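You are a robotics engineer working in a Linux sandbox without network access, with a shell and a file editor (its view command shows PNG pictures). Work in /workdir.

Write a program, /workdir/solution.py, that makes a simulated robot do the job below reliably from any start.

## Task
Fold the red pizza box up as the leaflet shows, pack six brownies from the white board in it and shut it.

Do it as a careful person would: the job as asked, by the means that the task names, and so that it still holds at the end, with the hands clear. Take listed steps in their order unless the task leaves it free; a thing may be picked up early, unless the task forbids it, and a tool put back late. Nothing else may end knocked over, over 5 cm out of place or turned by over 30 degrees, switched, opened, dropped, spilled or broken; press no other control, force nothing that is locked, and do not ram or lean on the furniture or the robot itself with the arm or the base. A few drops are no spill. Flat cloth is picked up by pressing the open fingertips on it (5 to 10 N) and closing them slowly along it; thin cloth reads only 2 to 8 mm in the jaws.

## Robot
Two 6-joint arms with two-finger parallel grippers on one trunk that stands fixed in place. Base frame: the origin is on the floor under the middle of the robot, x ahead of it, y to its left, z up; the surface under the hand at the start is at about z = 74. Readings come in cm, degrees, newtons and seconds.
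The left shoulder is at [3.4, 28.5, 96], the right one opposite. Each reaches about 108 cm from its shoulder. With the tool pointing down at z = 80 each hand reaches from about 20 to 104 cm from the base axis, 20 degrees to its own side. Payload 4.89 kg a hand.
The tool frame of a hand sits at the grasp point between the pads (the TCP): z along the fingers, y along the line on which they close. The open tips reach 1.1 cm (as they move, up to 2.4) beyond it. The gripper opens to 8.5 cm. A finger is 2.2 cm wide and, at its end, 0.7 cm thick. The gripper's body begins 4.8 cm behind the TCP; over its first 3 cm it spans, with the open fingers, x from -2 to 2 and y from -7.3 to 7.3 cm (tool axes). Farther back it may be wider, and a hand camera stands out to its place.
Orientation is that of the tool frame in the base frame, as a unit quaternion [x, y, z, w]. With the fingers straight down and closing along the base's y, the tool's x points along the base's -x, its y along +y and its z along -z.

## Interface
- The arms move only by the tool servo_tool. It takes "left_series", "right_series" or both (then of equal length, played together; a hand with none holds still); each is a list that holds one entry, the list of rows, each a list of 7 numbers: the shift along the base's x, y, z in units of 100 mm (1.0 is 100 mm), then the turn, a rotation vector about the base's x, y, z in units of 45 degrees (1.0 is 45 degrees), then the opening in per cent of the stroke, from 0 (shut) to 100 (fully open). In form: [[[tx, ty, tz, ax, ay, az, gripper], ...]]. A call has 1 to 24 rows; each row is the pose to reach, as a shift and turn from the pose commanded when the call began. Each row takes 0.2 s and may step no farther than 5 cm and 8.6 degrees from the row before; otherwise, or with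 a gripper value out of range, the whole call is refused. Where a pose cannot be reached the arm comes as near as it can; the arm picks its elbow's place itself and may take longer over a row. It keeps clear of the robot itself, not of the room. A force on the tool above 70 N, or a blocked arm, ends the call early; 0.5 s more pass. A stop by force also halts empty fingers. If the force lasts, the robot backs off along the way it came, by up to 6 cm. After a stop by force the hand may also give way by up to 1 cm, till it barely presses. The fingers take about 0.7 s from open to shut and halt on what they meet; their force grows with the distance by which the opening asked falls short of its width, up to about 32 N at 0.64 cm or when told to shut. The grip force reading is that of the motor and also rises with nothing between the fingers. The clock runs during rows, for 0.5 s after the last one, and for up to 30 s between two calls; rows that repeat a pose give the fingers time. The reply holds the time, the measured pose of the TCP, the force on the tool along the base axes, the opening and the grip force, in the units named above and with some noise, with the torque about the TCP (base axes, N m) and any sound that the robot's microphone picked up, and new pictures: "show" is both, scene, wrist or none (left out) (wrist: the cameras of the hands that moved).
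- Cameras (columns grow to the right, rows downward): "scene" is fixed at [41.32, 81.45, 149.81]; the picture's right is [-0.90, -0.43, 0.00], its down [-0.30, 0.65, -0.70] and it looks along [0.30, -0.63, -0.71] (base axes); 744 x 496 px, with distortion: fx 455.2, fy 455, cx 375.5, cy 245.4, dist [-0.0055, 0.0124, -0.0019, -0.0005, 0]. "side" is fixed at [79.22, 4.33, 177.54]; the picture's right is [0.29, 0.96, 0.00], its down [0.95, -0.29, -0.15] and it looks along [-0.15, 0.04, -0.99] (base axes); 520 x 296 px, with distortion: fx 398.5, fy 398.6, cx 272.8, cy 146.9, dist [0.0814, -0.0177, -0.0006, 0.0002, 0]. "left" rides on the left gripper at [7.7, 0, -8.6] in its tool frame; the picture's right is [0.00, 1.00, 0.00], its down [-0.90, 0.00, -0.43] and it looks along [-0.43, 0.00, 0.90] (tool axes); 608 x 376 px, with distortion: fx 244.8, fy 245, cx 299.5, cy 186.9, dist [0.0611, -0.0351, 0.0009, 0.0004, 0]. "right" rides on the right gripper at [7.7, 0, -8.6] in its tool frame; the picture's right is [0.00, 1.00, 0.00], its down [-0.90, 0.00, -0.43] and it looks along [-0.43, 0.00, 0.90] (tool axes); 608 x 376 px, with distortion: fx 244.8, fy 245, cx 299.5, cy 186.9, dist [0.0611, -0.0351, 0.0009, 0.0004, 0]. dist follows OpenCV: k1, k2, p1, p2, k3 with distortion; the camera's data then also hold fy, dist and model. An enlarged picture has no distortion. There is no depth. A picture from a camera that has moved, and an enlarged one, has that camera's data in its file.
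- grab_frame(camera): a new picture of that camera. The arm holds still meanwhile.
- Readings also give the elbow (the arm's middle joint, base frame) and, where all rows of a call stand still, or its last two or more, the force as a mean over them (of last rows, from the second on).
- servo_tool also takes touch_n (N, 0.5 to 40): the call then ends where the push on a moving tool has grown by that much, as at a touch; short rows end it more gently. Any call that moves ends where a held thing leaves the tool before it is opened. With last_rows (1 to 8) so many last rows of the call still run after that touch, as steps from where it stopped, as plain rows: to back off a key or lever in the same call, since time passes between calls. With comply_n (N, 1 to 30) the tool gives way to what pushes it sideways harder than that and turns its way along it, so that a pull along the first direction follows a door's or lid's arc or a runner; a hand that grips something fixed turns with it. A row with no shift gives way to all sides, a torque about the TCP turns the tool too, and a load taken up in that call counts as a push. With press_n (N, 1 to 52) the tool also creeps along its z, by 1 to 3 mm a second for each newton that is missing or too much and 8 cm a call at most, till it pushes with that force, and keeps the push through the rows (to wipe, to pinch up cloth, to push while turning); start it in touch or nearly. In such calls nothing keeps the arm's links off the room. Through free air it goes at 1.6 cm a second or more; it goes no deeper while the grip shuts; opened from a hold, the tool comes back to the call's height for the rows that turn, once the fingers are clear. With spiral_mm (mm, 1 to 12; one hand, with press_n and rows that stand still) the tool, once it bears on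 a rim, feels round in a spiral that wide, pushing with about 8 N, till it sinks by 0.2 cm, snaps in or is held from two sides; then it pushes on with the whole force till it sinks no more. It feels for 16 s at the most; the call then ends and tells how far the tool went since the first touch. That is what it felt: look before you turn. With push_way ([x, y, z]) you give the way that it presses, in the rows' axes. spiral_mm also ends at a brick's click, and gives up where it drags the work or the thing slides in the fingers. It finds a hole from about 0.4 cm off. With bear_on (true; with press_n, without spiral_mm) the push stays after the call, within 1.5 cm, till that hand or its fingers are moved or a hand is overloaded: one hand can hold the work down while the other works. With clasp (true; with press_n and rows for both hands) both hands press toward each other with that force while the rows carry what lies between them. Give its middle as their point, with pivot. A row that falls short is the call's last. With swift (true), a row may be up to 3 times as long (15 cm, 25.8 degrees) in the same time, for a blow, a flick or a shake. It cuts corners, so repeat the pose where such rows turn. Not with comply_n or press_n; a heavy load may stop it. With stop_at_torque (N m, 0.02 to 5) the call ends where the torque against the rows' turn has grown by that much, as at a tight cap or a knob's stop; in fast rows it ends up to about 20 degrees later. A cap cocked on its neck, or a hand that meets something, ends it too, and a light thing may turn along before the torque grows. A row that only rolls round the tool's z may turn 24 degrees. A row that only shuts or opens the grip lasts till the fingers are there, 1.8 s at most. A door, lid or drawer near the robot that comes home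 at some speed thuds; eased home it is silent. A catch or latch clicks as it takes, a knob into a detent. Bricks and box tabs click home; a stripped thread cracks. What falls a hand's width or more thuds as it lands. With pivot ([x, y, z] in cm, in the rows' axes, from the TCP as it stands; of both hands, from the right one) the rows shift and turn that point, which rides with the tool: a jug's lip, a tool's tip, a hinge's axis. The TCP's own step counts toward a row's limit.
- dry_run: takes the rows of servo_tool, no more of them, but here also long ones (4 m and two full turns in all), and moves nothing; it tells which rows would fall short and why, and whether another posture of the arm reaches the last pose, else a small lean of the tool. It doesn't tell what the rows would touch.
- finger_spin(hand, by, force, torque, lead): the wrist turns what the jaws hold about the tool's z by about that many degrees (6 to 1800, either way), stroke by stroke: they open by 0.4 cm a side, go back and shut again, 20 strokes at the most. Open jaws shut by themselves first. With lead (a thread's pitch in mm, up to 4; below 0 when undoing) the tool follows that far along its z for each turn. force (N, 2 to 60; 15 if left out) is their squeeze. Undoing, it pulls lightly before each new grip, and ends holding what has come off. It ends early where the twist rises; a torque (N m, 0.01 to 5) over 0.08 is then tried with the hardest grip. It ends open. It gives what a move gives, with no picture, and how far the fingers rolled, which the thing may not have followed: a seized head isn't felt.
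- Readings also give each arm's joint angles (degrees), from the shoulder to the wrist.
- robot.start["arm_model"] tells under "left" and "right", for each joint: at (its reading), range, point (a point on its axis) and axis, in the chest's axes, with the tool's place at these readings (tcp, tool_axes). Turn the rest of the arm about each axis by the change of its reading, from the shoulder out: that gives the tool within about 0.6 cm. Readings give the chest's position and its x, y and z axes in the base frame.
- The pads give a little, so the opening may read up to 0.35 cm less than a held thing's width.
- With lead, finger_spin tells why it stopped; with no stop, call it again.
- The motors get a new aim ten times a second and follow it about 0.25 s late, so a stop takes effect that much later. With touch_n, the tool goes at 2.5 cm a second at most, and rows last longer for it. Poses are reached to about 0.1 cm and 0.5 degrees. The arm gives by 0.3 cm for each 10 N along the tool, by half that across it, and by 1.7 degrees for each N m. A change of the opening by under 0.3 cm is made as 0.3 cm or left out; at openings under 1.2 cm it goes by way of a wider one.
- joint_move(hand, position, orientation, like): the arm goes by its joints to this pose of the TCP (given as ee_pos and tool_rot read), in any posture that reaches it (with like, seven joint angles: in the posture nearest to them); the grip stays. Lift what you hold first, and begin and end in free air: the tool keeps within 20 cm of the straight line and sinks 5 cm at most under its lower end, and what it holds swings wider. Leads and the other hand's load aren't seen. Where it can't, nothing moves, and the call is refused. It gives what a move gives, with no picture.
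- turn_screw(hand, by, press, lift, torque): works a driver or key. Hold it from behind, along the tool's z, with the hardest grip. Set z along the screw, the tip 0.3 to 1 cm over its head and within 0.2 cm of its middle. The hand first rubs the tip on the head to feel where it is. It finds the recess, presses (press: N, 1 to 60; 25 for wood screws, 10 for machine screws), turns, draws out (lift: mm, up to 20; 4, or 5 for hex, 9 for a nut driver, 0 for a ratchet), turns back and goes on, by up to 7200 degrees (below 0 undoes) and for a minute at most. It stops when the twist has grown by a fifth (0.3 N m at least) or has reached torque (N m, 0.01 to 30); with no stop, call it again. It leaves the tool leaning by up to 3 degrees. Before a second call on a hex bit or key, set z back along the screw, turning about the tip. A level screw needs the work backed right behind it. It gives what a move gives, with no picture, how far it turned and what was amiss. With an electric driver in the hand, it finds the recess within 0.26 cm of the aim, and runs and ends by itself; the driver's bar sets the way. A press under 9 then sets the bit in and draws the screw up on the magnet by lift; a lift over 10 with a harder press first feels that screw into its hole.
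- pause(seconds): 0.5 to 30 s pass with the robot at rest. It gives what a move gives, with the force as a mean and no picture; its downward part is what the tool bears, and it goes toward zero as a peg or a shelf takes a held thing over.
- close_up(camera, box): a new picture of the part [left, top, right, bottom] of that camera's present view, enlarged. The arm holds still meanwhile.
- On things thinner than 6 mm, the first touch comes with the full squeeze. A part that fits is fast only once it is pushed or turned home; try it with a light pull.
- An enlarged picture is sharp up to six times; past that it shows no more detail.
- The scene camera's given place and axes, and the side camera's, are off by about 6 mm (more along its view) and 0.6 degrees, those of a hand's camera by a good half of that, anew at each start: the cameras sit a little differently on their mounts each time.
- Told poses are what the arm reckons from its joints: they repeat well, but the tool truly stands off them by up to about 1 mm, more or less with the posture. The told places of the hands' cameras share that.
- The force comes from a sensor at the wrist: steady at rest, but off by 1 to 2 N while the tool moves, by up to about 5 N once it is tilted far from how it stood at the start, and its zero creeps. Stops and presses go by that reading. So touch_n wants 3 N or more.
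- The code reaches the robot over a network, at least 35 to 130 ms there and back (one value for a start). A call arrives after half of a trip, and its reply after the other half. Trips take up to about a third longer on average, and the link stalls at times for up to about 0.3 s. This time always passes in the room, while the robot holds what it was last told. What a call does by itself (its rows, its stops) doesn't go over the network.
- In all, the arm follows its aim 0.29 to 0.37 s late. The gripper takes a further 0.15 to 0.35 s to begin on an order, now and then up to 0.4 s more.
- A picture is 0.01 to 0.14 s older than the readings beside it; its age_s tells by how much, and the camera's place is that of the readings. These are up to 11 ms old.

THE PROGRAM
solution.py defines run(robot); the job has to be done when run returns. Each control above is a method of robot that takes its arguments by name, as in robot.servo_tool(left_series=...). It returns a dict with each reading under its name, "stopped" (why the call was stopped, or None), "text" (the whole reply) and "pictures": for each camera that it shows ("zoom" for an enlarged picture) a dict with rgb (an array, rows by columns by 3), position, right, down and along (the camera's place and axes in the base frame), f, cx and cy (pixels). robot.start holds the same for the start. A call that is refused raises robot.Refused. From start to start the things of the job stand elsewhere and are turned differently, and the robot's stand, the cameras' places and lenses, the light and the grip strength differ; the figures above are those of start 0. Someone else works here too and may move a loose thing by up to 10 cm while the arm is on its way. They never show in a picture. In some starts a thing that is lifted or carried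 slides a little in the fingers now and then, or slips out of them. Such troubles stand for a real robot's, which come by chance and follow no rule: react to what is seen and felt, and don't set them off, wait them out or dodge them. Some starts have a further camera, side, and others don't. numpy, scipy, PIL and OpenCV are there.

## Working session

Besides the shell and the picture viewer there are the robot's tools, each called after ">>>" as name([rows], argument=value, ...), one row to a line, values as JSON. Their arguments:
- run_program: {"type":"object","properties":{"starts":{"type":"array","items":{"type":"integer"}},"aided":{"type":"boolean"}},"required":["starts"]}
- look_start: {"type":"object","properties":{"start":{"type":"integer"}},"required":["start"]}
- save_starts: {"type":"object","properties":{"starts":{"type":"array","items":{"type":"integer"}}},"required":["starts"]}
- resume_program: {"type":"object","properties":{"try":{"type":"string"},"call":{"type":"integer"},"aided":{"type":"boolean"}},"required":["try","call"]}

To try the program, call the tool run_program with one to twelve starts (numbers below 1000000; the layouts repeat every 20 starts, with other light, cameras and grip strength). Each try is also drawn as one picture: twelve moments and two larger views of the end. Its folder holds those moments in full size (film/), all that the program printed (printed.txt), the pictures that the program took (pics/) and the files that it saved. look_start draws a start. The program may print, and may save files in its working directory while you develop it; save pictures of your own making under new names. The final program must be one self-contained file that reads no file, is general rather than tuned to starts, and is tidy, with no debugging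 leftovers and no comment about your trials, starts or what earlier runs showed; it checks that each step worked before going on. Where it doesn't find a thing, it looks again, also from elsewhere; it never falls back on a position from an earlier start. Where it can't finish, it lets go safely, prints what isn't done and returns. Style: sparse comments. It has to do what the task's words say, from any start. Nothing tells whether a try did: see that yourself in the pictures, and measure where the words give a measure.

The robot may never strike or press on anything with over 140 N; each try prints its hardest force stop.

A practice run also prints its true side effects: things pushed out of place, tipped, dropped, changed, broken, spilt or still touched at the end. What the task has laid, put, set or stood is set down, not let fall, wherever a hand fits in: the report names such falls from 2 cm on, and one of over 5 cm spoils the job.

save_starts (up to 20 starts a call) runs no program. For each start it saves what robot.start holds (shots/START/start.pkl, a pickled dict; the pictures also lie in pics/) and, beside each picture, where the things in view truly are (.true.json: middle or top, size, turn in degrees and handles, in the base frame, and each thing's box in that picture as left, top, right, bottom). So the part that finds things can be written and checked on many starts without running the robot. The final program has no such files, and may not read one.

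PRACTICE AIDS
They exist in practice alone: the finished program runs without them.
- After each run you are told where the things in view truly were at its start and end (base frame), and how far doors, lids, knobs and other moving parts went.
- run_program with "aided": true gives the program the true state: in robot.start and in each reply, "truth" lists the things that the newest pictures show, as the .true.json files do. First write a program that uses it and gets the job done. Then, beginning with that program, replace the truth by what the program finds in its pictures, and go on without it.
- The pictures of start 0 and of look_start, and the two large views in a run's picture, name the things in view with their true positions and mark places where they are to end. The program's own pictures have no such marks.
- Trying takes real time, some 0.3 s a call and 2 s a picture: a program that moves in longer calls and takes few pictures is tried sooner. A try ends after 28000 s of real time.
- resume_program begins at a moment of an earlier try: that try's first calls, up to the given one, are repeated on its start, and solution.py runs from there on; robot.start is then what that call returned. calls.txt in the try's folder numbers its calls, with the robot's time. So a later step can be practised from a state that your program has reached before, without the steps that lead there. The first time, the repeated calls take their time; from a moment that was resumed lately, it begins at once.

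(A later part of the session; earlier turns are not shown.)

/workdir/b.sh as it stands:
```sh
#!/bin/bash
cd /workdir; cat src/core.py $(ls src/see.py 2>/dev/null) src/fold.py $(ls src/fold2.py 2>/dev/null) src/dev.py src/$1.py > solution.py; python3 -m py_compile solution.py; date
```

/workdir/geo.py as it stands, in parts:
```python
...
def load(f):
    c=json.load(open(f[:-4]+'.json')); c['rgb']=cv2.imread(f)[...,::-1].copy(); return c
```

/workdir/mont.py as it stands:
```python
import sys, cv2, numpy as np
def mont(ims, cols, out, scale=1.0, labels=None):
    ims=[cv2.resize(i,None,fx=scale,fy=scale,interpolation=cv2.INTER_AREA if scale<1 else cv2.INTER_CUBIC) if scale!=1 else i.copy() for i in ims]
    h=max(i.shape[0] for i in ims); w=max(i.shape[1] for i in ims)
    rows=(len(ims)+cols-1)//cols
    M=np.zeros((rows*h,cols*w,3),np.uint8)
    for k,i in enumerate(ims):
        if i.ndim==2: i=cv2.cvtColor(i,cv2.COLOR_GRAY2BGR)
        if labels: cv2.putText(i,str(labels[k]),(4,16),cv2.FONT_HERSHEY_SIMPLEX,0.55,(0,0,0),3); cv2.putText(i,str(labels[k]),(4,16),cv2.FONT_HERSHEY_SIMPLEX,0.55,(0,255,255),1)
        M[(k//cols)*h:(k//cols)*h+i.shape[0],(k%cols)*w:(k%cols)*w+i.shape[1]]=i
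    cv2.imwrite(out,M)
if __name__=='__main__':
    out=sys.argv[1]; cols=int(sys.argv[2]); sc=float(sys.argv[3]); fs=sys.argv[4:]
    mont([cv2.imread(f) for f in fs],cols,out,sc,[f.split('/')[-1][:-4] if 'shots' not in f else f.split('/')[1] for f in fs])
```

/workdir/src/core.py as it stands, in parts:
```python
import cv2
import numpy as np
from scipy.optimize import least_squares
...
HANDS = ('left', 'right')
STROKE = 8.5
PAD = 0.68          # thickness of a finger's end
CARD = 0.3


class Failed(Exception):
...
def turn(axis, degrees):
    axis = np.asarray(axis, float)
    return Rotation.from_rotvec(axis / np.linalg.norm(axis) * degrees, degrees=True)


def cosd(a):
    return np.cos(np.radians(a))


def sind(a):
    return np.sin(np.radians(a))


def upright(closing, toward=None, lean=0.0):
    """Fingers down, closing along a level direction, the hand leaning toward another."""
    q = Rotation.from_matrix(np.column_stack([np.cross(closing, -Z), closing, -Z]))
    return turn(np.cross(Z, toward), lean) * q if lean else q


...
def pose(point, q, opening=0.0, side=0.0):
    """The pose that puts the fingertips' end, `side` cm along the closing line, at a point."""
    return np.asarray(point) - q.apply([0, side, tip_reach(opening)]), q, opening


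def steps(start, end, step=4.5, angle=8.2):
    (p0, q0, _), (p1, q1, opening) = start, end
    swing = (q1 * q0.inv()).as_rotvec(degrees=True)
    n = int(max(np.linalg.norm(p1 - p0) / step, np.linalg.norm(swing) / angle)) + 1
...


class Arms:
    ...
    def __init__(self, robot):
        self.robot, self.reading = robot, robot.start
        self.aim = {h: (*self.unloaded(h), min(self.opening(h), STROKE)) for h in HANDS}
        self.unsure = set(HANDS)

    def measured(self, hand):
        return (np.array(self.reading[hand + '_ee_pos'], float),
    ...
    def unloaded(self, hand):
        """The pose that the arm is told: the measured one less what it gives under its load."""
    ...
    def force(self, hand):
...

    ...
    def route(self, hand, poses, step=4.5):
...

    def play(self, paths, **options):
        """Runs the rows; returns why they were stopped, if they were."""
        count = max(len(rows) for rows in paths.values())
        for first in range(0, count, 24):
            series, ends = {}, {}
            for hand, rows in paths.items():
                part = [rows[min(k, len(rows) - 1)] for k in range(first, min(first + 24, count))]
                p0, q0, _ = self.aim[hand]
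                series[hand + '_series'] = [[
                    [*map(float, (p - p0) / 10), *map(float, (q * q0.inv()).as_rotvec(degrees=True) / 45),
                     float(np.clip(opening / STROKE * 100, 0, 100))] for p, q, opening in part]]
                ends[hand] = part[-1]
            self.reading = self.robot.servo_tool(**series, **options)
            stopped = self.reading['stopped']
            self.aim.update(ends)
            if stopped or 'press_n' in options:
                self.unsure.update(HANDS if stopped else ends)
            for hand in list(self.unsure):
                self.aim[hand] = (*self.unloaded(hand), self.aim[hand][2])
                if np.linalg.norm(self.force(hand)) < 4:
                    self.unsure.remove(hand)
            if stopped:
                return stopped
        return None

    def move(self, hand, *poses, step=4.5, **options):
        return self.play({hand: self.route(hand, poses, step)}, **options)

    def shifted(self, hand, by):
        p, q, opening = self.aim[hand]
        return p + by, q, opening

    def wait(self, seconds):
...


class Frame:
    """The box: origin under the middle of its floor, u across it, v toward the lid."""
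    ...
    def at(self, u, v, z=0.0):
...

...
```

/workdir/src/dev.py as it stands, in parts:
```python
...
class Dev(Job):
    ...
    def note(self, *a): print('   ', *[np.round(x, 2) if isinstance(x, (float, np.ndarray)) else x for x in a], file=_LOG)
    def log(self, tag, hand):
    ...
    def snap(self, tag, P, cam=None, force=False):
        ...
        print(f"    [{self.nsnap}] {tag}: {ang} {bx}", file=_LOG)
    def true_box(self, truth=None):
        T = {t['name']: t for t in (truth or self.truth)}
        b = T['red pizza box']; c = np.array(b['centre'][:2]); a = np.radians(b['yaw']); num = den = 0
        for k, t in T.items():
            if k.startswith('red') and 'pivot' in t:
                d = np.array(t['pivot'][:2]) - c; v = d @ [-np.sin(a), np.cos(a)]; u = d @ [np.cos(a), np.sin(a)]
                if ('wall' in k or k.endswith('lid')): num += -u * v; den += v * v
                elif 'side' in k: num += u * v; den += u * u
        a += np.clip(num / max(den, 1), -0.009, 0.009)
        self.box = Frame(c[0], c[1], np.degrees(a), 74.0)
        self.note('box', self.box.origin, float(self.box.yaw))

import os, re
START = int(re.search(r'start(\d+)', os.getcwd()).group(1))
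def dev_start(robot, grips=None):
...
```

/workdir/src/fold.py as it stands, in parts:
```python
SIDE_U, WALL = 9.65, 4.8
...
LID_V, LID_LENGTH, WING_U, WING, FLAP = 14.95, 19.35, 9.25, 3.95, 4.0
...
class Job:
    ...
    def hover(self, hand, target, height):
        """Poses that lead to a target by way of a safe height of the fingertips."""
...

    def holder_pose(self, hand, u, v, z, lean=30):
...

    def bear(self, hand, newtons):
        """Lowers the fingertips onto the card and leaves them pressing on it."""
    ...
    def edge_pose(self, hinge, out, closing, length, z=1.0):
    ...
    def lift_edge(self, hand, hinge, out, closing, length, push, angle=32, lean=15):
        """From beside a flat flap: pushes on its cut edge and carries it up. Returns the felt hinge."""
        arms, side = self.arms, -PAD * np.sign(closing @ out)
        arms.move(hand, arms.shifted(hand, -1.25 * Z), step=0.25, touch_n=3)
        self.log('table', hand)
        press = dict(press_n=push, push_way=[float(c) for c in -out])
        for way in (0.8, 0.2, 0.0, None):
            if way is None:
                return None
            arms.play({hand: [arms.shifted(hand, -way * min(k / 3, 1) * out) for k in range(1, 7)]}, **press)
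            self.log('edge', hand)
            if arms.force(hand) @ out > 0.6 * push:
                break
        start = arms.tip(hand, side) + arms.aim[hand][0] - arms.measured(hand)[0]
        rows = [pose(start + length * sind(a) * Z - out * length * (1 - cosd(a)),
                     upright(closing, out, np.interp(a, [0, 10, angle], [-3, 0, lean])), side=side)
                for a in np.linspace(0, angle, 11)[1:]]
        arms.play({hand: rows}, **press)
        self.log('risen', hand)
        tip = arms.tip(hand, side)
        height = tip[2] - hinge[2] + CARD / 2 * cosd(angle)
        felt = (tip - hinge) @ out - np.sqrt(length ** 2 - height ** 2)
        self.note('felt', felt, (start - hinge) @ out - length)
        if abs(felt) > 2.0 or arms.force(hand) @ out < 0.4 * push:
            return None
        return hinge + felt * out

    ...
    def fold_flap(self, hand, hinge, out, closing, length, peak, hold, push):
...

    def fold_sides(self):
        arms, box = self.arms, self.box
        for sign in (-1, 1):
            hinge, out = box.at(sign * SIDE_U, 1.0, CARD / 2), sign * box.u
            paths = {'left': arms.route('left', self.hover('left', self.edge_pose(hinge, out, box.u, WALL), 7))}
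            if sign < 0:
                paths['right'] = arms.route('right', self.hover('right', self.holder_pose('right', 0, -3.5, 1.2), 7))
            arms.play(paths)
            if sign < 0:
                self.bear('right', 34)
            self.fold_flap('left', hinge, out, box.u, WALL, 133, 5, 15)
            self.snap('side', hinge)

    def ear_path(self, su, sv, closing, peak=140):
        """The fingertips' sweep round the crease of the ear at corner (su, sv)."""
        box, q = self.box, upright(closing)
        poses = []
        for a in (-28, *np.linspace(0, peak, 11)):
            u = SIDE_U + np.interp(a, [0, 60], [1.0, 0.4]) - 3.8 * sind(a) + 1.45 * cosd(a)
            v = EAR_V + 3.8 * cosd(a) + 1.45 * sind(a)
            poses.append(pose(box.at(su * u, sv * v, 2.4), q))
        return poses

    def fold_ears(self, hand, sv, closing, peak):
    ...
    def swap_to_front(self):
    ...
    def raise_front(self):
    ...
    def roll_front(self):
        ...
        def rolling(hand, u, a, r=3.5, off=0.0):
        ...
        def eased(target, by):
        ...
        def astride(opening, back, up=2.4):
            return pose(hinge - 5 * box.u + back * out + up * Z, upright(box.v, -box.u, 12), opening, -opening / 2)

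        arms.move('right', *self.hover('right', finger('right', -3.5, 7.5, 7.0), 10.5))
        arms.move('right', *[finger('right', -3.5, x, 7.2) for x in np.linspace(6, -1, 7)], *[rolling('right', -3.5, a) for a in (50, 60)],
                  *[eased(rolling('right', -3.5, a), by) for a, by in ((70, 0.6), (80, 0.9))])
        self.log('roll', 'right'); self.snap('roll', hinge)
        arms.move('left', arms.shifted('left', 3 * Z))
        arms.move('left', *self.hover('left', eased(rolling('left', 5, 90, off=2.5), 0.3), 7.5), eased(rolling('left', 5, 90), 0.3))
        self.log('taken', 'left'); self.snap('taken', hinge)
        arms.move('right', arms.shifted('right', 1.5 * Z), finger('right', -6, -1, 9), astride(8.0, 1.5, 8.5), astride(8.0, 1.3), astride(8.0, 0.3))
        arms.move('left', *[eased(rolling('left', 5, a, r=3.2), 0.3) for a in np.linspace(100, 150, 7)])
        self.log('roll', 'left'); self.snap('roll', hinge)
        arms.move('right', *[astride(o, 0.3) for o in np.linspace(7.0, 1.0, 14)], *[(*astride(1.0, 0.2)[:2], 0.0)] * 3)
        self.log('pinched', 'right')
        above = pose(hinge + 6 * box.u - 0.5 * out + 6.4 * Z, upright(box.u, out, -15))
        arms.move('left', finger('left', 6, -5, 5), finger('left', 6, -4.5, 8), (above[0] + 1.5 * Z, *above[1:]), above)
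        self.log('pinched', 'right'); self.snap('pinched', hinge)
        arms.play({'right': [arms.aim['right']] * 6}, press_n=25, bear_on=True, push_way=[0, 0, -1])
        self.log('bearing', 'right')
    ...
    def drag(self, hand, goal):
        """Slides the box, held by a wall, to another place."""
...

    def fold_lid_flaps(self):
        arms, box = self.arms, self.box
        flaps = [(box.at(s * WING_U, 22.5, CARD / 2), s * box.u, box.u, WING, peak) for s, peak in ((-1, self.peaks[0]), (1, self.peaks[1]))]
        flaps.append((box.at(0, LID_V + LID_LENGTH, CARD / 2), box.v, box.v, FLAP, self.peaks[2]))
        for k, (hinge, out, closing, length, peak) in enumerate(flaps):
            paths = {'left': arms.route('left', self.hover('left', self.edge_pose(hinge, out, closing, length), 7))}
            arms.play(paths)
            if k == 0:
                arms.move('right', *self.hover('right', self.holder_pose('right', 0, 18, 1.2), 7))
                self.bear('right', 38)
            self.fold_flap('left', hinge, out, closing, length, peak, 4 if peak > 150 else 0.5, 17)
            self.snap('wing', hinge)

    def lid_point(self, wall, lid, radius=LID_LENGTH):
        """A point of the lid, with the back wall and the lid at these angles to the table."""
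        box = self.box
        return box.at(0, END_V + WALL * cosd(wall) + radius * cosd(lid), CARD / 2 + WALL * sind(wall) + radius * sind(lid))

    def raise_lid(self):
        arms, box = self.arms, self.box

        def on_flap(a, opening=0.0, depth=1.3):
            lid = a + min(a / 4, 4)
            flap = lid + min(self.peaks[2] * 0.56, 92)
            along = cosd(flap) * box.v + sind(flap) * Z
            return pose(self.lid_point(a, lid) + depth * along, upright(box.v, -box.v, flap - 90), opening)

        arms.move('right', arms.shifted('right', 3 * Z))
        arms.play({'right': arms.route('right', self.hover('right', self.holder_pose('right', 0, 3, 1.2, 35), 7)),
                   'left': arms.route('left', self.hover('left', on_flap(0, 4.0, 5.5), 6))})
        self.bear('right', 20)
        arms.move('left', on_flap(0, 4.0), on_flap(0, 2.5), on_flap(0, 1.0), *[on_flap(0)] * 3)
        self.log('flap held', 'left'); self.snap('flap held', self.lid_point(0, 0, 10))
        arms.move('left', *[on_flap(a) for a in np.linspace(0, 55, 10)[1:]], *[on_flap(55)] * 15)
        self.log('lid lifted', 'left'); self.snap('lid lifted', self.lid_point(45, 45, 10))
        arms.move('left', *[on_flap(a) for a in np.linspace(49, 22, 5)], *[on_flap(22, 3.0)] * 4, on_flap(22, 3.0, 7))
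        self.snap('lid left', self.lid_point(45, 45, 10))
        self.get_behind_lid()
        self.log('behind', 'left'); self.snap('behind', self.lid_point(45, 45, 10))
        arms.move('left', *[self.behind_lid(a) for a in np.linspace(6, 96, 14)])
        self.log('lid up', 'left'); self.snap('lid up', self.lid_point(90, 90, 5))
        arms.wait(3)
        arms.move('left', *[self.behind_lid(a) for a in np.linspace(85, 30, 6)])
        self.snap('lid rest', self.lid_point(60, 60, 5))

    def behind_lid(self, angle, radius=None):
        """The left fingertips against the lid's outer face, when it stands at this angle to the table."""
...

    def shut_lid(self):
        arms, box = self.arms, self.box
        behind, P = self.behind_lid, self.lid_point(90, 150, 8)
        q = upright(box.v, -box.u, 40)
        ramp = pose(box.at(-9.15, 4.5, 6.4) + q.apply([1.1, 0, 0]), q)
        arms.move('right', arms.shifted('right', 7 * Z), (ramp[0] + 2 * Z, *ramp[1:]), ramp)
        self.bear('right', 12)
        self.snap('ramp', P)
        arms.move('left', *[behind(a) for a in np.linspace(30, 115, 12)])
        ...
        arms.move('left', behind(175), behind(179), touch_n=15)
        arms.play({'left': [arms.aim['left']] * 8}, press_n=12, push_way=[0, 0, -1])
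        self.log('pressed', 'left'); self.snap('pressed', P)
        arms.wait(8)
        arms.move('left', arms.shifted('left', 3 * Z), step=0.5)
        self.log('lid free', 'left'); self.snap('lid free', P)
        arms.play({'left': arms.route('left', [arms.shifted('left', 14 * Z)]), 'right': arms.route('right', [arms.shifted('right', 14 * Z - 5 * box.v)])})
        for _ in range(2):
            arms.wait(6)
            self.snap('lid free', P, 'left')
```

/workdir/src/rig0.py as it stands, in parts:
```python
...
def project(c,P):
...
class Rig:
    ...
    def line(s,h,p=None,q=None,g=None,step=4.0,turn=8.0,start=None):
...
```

```bash
cd /workdir; cat > v/top.py <<'E'
import sys; sys.path.insert(0,'/workdir')
import numpy as np, cv2, geo, glob
from mont import mont
ims=[]
for n in range(20):
    S=3.0
    xs=np.arange(100,22,-1/S); ys=np.arange(75,-45,-1/S)
    P=np.stack([*np.meshgrid(xs,ys,indexing='ij'),np.full((len(xs),len(ys)),74.2)],-1)
    c=geo.load(f'/workdir/shots/{n}/pics/000_side.png'); uv=geo.project(c,P).astype(np.float32)
    im=cv2.remap(c['rgb'][...,::-1].copy(),uv[...,0],uv[...,1],cv2.INTER_LINEAR)
    for x in (40,60,80): cv2.line(im,(0,int((100-x)*S)),(8,int((100-x)*S)),(0,255,0),2)
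    for y in (-20,0,20,40,60): cv2.line(im,(int((75-y)*S),im.shape[0]-8),(int((75-y)*S),im.shape[0]),(0,255,0),2)
    ims.append(im)
mont(ims,4,'/workdir/v/a.png',1.0,list(range(20)))
E
python3 v/top.py
```

```text
(no output)
```

View /workdir/v/a.png

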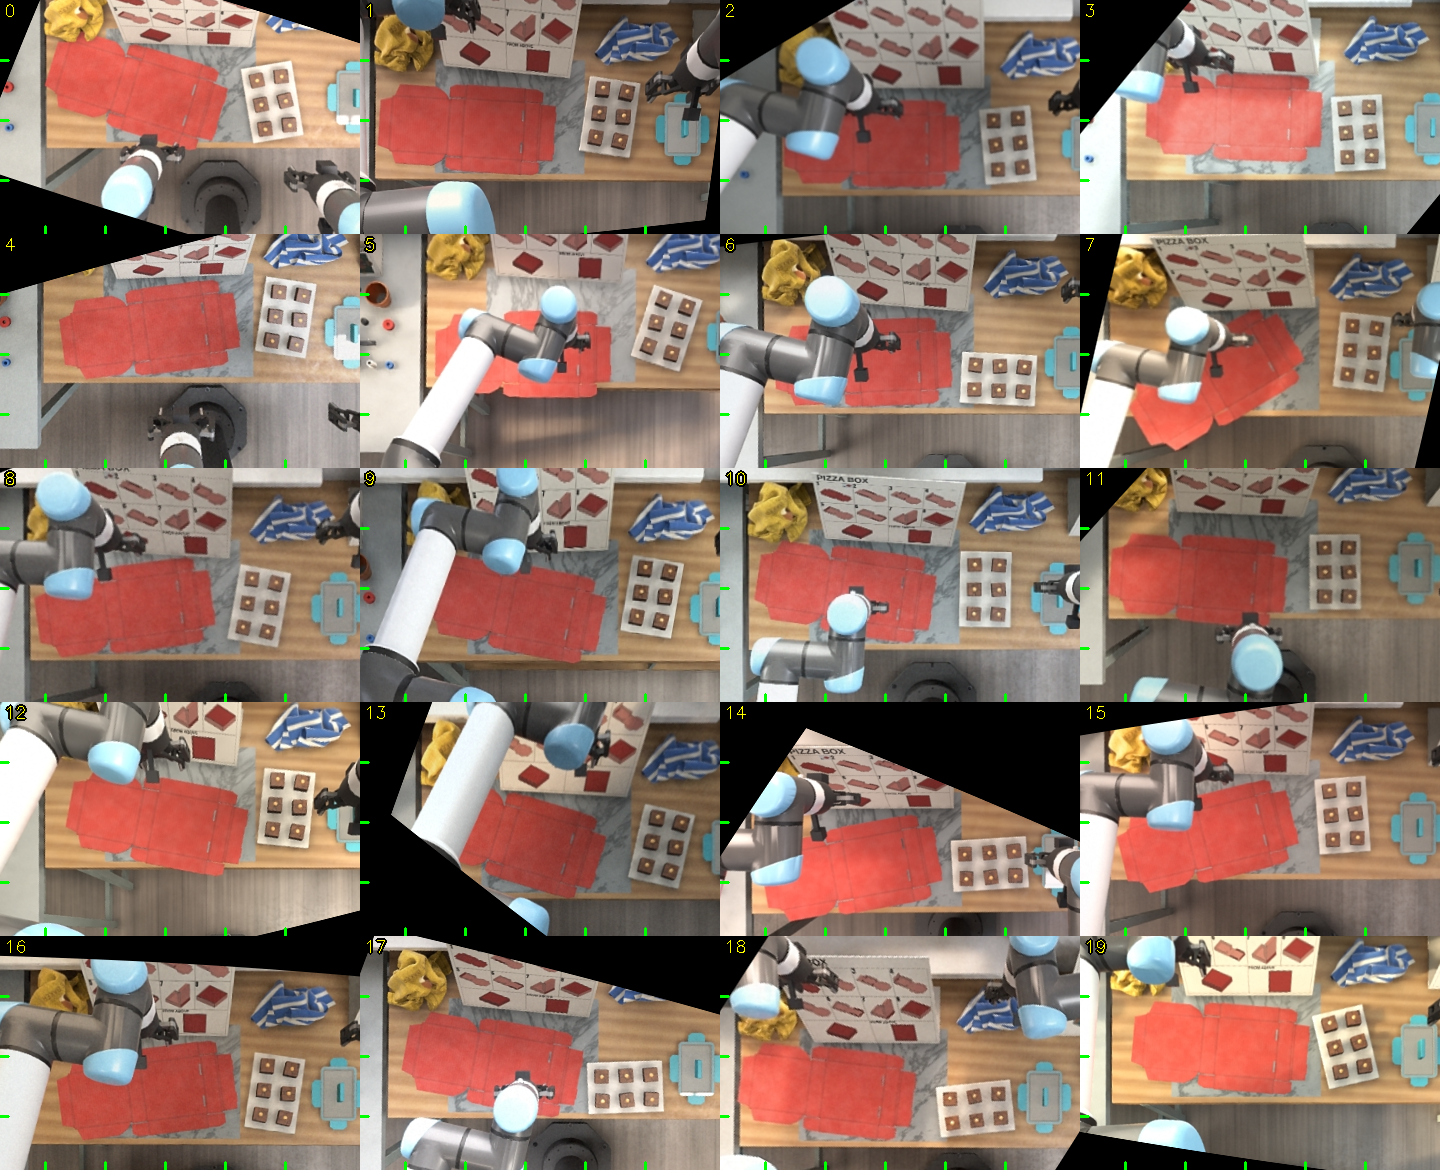

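```bash
cd /workdir; cp -r src v/src_033; python3 - <<'E'
import re
s=open('src/core.py').read()
old=s[s.index("    def play(self"):s.index("    def move(self")]
new='''    def play(self, paths, **options):
        """Runs the rows; returns why they were stopped, if they were."""
        first, count = 0, max(len(rows) for rows in paths.values())
        while first < count:
            series, ends = {}, {}
            for hand, rows in paths.items():
                part = [rows[min(k, len(rows) - 1)] for k in range(first, min(first + 24, count))]
                p0, q0, _ = self.aim[hand]
                series[hand + '_series'] = [[
                    [*map(float, (p - p0) / 10), *map(float, (q * q0.inv()).as_rotvec(degrees=True) / 45),
                     float(np.clip(opening / STROKE * 100, 0, 100))] for p, q, opening in part]]
                ends[hand] = part[-1]
            self.reading = self.robot.servo_tool(**series, **options)
            stopped = self.reading['stopped']
            self.aim.update(ends)
            if stopped or 'press_n' in options:
                self.unsure.update(HANDS if stopped else ends)
            for hand in list(self.unsure):
                self.aim[hand] = (*self.unloaded(hand), self.aim[hand][2])
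                if np.linalg.norm(self.force(hand)) < 4:
                    self.unsure.remove(hand)
            if stopped and LOST in stopped and not self.carrying:
                # empty fingers that slide off the card are reported like this too: go on from that row
                first += int(re.search(r'row (\\d+)', stopped).group(1)) - 1
                paths = {hand: self.route(hand, rows[min(first, len(rows) - 1):]) for hand, rows in paths.items()}
                return self.play(paths, **options)
            if stopped:
                return stopped
            first += 24
        return None

'''
s=s.replace(old,new)
s=s.replace("import cv2\n","import re\n\nimport cv2\n").replace("CARD = 0.3\n","CARD = 0.3\nLOST = 'left the tool'\n")
s=s.replace("        self.unsure = set(HANDS)\n","        self.unsure = set(HANDS)\n        self.carrying = False\n")
open('src/core.py','w').write(s)

s=open('src/fold.py').read()
# preload after the table touch
s=s.replace("""        arms.move(hand, arms.shifted(hand, -1.25 * Z), step=0.25, touch_n=3)
        self.log('table', hand)
""","""        if arms.move(hand, arms.shifted(hand, -1.25 * Z), step=0.25, touch_n=3):
            arms.move(hand, arms.shifted(hand, -0.08 * Z))
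        self.log('table', hand)
""")
old=s[s.index("    def fold_sides(self)"):s.index("    def ear_path")]
new='''    def hold(self, hand, u, v, newtons, lean=30):
        self.arms.move(hand, *self.hover(hand, self.holder_pose(hand, u, v, 1.2, lean), 7))
        self.bear(hand, newtons)

    def fold_side(self, sign):
        arms, box = self.arms, self.box
        hinge, out = box.at(sign * SIDE_U, 1.0, CARD / 2), sign * box.u
        arms.move('left', *self.hover('left', self.edge_pose(hinge, out, box.u, WALL), 7))
        self.fold_flap('left', hinge, out, box.u, WALL, 133, 5, 15)

    def square_up(self, goal):
        """Takes the near wall in the left hand and slides the blank to where there is room all round it."""
        arms, box = self.arms, self.box
        q = upright(box.u, -box.u, 10)
        grip = box.at(-SIDE_U - 0.4, 4, 2.4)
        arms.move('left', *self.hover('left', pose(grip, q, 4.5), 7), *[pose(grip, q, o) for o in (3, 1.5, 0, 0, 0, 0)])
        self.log('wall held', 'left')
        arms.move('right', arms.shifted('right', 7 * Z))
        self.drag('left', goal)

'''
s=s.replace(old,new)
s=s.replace("""eased(rolling('left', 5, 90, off=2.5), 0.3), 7.5), eased(rolling('left', 5, 90), 0.3))""","""eased(rolling('left', 5, 90, 4.0, 2.5), 0.3), 7.5), eased(rolling('left', 5, 90, 4.0), 0.3))""")
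s=s.replace("""eased(rolling('left', 5, a, r=3.2), 0.3) for a in np.linspace(100, 150, 7)""","""eased(rolling('left', 5, a, np.interp(a, [90, 150], [4.0, 2.9])), 0.3) for a in np.linspace(100, 150, 7)""")
old=s[s.index("    def fold_lid_flaps(self)"):s.index("    def lid_point")]
new='''    def fold_lid_flap(self, hinge, out, closing, length, peak, hold):
        self.arms.move('left', *self.hover('left', self.edge_pose(hinge, out, closing, length), 7))
        self.fold_flap('left', hinge, out, closing, length, peak, hold, 17)

    def fold_wing(self, sign):
        box = self.box
        self.fold_lid_flap(box.at(sign * WING_U, 24, CARD / 2), sign * box.u, box.u, WING, self.wing_peak, 0.5)

    def fold_tuck(self):
        box = self.box
        self.fold_lid_flap(box.at(0, LID_V + LID_LENGTH, CARD / 2), box.v, box.v, FLAP, 178, 5)

'''
s=s.replace(old,new)
s=s.replace("flap = lid + min(self.peaks[2] * 0.56, 92)","flap = lid + 100")
old=s[s.index("        arms.move('right', arms.shifted('right', 3 * Z))\n        arms.play({'right': arms.route('right', self.hover('right', self.holder_pose('right', 0, 3"):s.index("        arms.move('left', on_flap(0, 4.0), on_flap(0, 2.5)")]
s=s.replace(old,"""        arms.move('left', *self.hover('left', on_flap(0, 4.0, 5.5), 6))
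""")
s=s.replace("""        arms.move('left', *[self.behind_lid(a) for a in np.linspace(6, 96, 14)])
""","""        arms.move('left', *[self.behind_lid(a) for a in np.linspace(6, self.lid_peak, 17)])
""").replace("""        arms.wait(3)
        arms.move('left', *[self.behind_lid(a) for a in np.linspace(85, 30, 6)])
""","""        arms.wait(6)
        arms.move('left', *[self.behind_lid(a) for a in np.linspace(110, 40, 8)])
        arms.move('left', arms.shifted('left', 6 * box.v + 3 * Z), arms.shifted('left', 8 * box.v + 18 * Z))
""")
s=s[:s.index("    def shut_lid(self)")]+'''    def carry_brownie(self, centre, yaw, slot):
        arms, box, hand = self.arms, self.box, 'right'
        q = upright(turn(Z, box.yaw + (yaw - box.yaw + 45) % 90 - 45).apply(Y))
        foot = np.array(centre, float)
        clear = box.origin[2] + 5.7 + 0.5
        arms.move(hand, *self.hover(hand, pose(foot + 0.5 * Z, q, 6.2), 7))
        arms.move(hand, *[pose(foot + 0.5 * Z, q, o) for o in (5.0, 5.0, *[self.squeeze] * 4)])
        self.log('brownie', hand)
        goal, level = box.at(*slot, CARD + 0.5), upright(box.v)
        arms.carrying = True
        stop = arms.move(hand, pose(np.array([*foot[:2], clear]), q, self.squeeze), pose(np.array([*goal[:2], clear]), level, self.squeeze),
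                         pose(goal + Z, level, self.squeeze), pose(goal + 0.5 * Z, level, self.squeeze), pose(goal, level, self.squeeze), step=3)
        arms.carrying = False
        self.log('set', hand)
        arms.move(hand, *[pose(goal, level, 5.7)] * 3, pose(np.array([*goal[:2], clear + 1]), level, 5.7))

    def on_wing(self, hand, lid, offset, radius=12.0):
        """A corner of the shut fingers beside a wing, `offset` out from its crease, with the lid at this angle."""
        box = self.box
        side = 1 if hand == 'left' else -1
        toward = side * box.u + (0.5 if hand == 'left' else -0.25) * box.v
        q = upright(cosd(20) * box.v + sind(20) * side * box.u, toward / np.linalg.norm(toward), 38)
        point = self.lid_point(min(lid, 90), lid, radius) + side * (WING_U + offset) * box.u - 2.2 * (sind(lid) * box.v - cosd(lid) * Z)
        return pose(point - q.apply([1.1 * side, -PAD, 0]), q)

    def both(self, *stations, **options):
        arms = self.arms
        paths = {hand: [] for hand in HANDS}
        last = dict(arms.aim)
        for station in stations:
            parts = {hand: steps(last[hand], station[hand]) for hand in HANDS}
            n = max(map(len, parts.values()))
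            for hand in HANDS:
                paths[hand] += parts[hand] + parts[hand][-1:] * (n - len(parts[hand]))
            last = station
        return arms.play(paths, **options)

    def shut_lid(self, rest=69):
        arms, box = self.arms, self.box
        behind, P = self.behind_lid, self.lid_point(90, 120, 8)

        def wings(lid, offset, radius=12.0, up=0.0):
            return {hand: (lambda p: (p[0] + up * Z, *p[1:]))(self.on_wing(hand, lid, offset, radius)) for hand in HANDS}

        start = rest - 18
        arms.move('left', *self.hover('left', wings(start, 5, up=3)['left'], 29))
        arms.move('right', *self.hover('right', wings(start, 7, up=3)['right'], 29))
        self.both(wings(start, 4), wings(start, 1.4))
        self.log('behind wings', 'left'); self.log('behind wings', 'right'); self.snap('behind wings', P)
        self.both(*[wings(a, 1.4) for a in np.linspace(start, 112, 12)[1:]])
        self.log('caught', 'left'); self.log('caught', 'right'); self.snap('caught', P)
        self.both(*[wings(112, o) for o in (1.0, 0.6, 0.2, -0.2, -0.55)])
        self.log('squeezed', 'left'); self.log('squeezed', 'right'); self.snap('squeezed', P)
        for part in ((116, 120, 124, 128), (132, 136, 140, 144), (148, 152, 156)):
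            self.both(*[wings(a, -0.55, np.interp(a, [115, 140], [12, 12.7])) for a in part])
            self.log('carried', 'left'); self.log('carried', 'right'); self.snap('carried', P)
        self.both(wings(156, 0.5, 12.7), wings(156, 2.5, 12.7), wings(156, 3.5, 12.7, 8))
        self.snap('let go', P)
        arms.move('right', arms.shifted('right', -8 * box.u - 14 * box.v))
        over = behind(135, 13.5)
        arms.move('left', (over[0] + 11 * box.u + 3 * Z, *arms.aim['left'][1:]), over)
        self.snap('over', P)
        for part in ((142, 149, 156, 160, 163), (166, 169, 172)):
            stop = arms.move('left', *[behind(a, 13.5) for a in part], touch_n=15)
            self.log('lid down', 'left'); self.snap('lid down', P)
        arms.move('left', behind(176, 13.5), behind(180, 13.5), touch_n=12)
        arms.play({'left': [arms.aim['left']] * 6}, press_n=12, push_way=[0, 0, -1])
        self.log('pressed', 'left'); self.snap('pressed', P)
        arms.move('left', arms.shifted('left', 3 * Z), step=0.75)
        self.log('lid free', 'left'); self.snap('lid free', P)
'''
open('src/fold.py','w').write(s)

s=open('src/dev.py').read()
s=s.replace("    def true_box(self, truth=None):",'''    def record(self, tag, hands=HANDS):
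        pics, truth = {}, {}
        for h in hands:
            r = self.robot.grab_frame(camera=h); p = dict(r['pictures'][h])
            p['png'] = cv2.imencode('.png', p.pop('rgb')[..., ::-1])[1]; pics[h] = p
            for t in r.get('truth') or []:
                truth[t['name'] + (str(t['centre']) if t['name'] == 'brownie' else '')] = t
        self.truth = list(truth.values()); self.nrec = getattr(self, 'nrec', 0) + 1
        pickle.dump(dict(tag=tag, pics=pics, truth=self.truth, reading={k: v for k, v in self.arms.reading.items() if k != 'pictures'}), open(f'rec{self.nrec:02d}_{tag.replace(" ", "_")}.pkl', 'wb'))
    def view(self, hand, u, v, height, closing):
        self.arms.move(hand, *self.hover(hand, pose(self.box.at(u, v, height), upright(closing), STROKE), 7)[-2:] if False else self.hover(hand, pose(self.box.at(u, v, height), upright(closing), STROKE), 7))
    def look(self, tag, *view):
        if view: self.view(*view)
        self.record(tag)
        self.snap(tag, self.box.at(0, 5), force=True); self.true_box()
    def true_box(self, truth=None):''').replace("import os, re\n","import os, pickle\n")
open('src/dev.py','w').write(s)
E
cat > src/m1.py <<'E'

SLOTS = [(u, v) for v in (4.0, -2.9) for u in (5.4, 0, -5.4)]
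EDGE = {11: 51.5, 7: 40.5, 4: 50.5, 1: 42, 17: 39.5, 14: 31}

def run(robot):
    job = dev_start(robot)
    arms = job.arms
    job.true_box(robot.start['truth'])
    job.wing_peak, job.lid_peak, job.squeeze = {11: (108, 122, 4.2), 31: (120, 122, 4.05), 51: (132, 122, 3.9), 7: (112, 122, 4.2), 4: (120, 122, 3.75), 1: (112, 122, 4.2)}[START]
    edge = EDGE[START % 20]
    try:
        job.snaps = False
        b = job.box
        def stand(u, v, h, yaw): return pose(job.box.at(u, v, h), upright(turn(Z, yaw).apply(Y)), STROKE)
        job.both({h: (np.array([*arms.aim[h][0][:2], max(108, arms.aim[h][0][2])]), *arms.aim[h][1:]) for h in HANDS},
                 {'left': (np.array([55, 28, 108.]), upright(Y), STROKE), 'right': (np.array([55, -18, 108.]), upright(Y), STROKE)})
        job.record('survey')
        brownies = [t for t in job.truth if t['name'] == 'brownie']
        job.note(len(brownies), 'brownies')
        job.both({'left': stand(-2, 18, 26, 0), 'right': stand(-2, -17, 24, 0)}); job.record('cal')
        job.both({'left': stand(-2, 22, 24, -80), 'right': stand(-2, -13, 22, 80)}); job.record('cal')
        job.true_box()
        job.hold('right', 0, -3.5, 34)
        job.look('held', 'left', 0, 16, 22, job.box.u)
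        job.fold_side(-1)
        job.look('side', 'left', 0, 16, 22, job.box.u)
        board = max(t['centre'][1] + 4.5 * (abs(cosd(t['yaw'])) + abs(sind(t['yaw']))) for t in brownies)
        job.square_up(Frame(edge + 12.5, board + 20.65 + 4.5, 0, 74))
        job.look('squared', 'left', 0, 16, 22, job.box.u)
        job.hold('right', 0, -3.5, 34)
        job.fold_side(1)
        job.look('sides', 'left', 0, 16, 22, job.box.u)
        job.fold_ears('left', 1, job.box.u, 168)
        job.look('back ears', 'left', 0, 16, 22, job.box.u)
        job.swap_to_front()
        job.look('swapped', 'right', 0, -14, 18, job.box.v)
        job.fold_ears('right', -1, job.box.v, 140)
        job.look('ears', 'right', 0, -14, 18, job.box.v)
        job.raise_front()
        job.look('raised', 'right', 0, -14, 18, job.box.v)
        job.roll_front()
        job.drag('right', Frame(edge + 12.5, board + 10.3 + 5.5, 0, 74))
        arms.move('right', arms.shifted('right', 5 * Z - 5 * Y))
        job.look('dragged', 'left', 0, 22, 22, job.box.v)
        arms.move('left', *job.hover('left', job.edge_pose(job.box.at(-WING_U, 24, CARD / 2), -job.box.u, job.box.u, WING, 7), 7))
        job.hold('right', 0, 18, 38)
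        job.fold_wing(-1); job.fold_wing(1); job.fold_tuck()
        arms.move('right', arms.shifted('right', 7 * Z))
        job.hold('right', 0, -3, 20, 35)
        job.look('wings', 'left', 0, 24, 22, job.box.v)
        job.raise_lid()
        arms.move('right', arms.shifted('right', 8 * Z))
        job.look('lid up', 'right', -2, -8, 18, job.box.v)
        for k, slot in enumerate(SLOTS):
            if k in (0, 3):
                job.look('board', 'right', -2, -24, 18, job.box.v)
            t = brownies[k]
            if k < 2:
                arms.move('right', pose(np.array([*t['centre'][:2], 74 + 7.]), upright(Y), 6.2)); job.record('over brownie', ['right'])
            job.carry_brownie([*t['centre'][:2], 75.0], t['yaw'], slot)
            if k in (1, 4): job.record('placed', ['right'])
        job.look('packed', 'right', -2, -8, 18, job.box.v)
        job.snaps = True
        job.shut_lid()
        job.look('shut', 'left', -2, 8, 24, job.box.v)
        arms.wait(15)
        job.snap('end', job.box.at(0, 0))
    except Failed as e:
        job.note('FAILED', str(e)); job.snap('failed', job.box.at(0, 0), force=True)
E
./b.sh m1; python3 - <<'E'
import json,glob
for n in (1,4,7,11):
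    T=set()
    for f in glob.glob(f'/workdir/shots/{n}/pics/*.true.json'):
        d=json.load(open(f)); L=d if isinstance(d,list) else d.get('things',d)
        T|={(t['name'],tuple(t.get('centre',()))) for t in L if t['name'] in('brownie','red pizza box')}
    import pickle; s=pickle.load(open(f'/workdir/shots/{n}/start.pkl','rb'))
    print(n,len(T),'truth' in s)
E
```

```text
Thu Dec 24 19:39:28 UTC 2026
1 7 False
4 7 False
7 7 False
11 7 False
```

```bash
cd /workdir; python3 - <<'E'
import json,glob
B={}
for n in range(20):
    T=set()
    for f in glob.glob(f'/workdir/shots/{n}/pics/*.true.json'):
        d=json.load(open(f)); L=d if isinstance(d,list) else d.get('things',d)
        T|={(*t['centre'][:2],t['yaw']) for t in L if t['name']=='brownie'}
    B[n]=sorted(T,key=lambda t:-t[1])
print({n:len(b) for n,b in B.items()})
open('src/dev.py','a').write('\nTRUE_BROWNIES = '+repr(B)+'\n')
s=open('src/m1.py').read()
s=s.replace("brownies = [t for t in job.truth if t['name'] == 'brownie']","brownies = [dict(centre=t[:2], yaw=t[2]) for t in TRUE_BROWNIES[START % 20]]")
s=s.replace("    job.true_box(robot.start['truth'])\n","    job.snap('start', np.array([58., 22, 74]), force=True); job.true_box()\n")
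open('src/m1.py','w').write(s)
E
./b.sh m1
```

```text
{0: 6, 1: 6, 2: 6, 3: 6, 4: 6, 5: 6, 6: 6, 7: 6, 8: 6, 9: 6, 10: 6, 11: 6, 12: 6, 13: 6, 14: 6, 15: 6, 16: 6, 17: 6, 18: 6, 19: 6}
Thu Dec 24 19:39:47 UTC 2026
```

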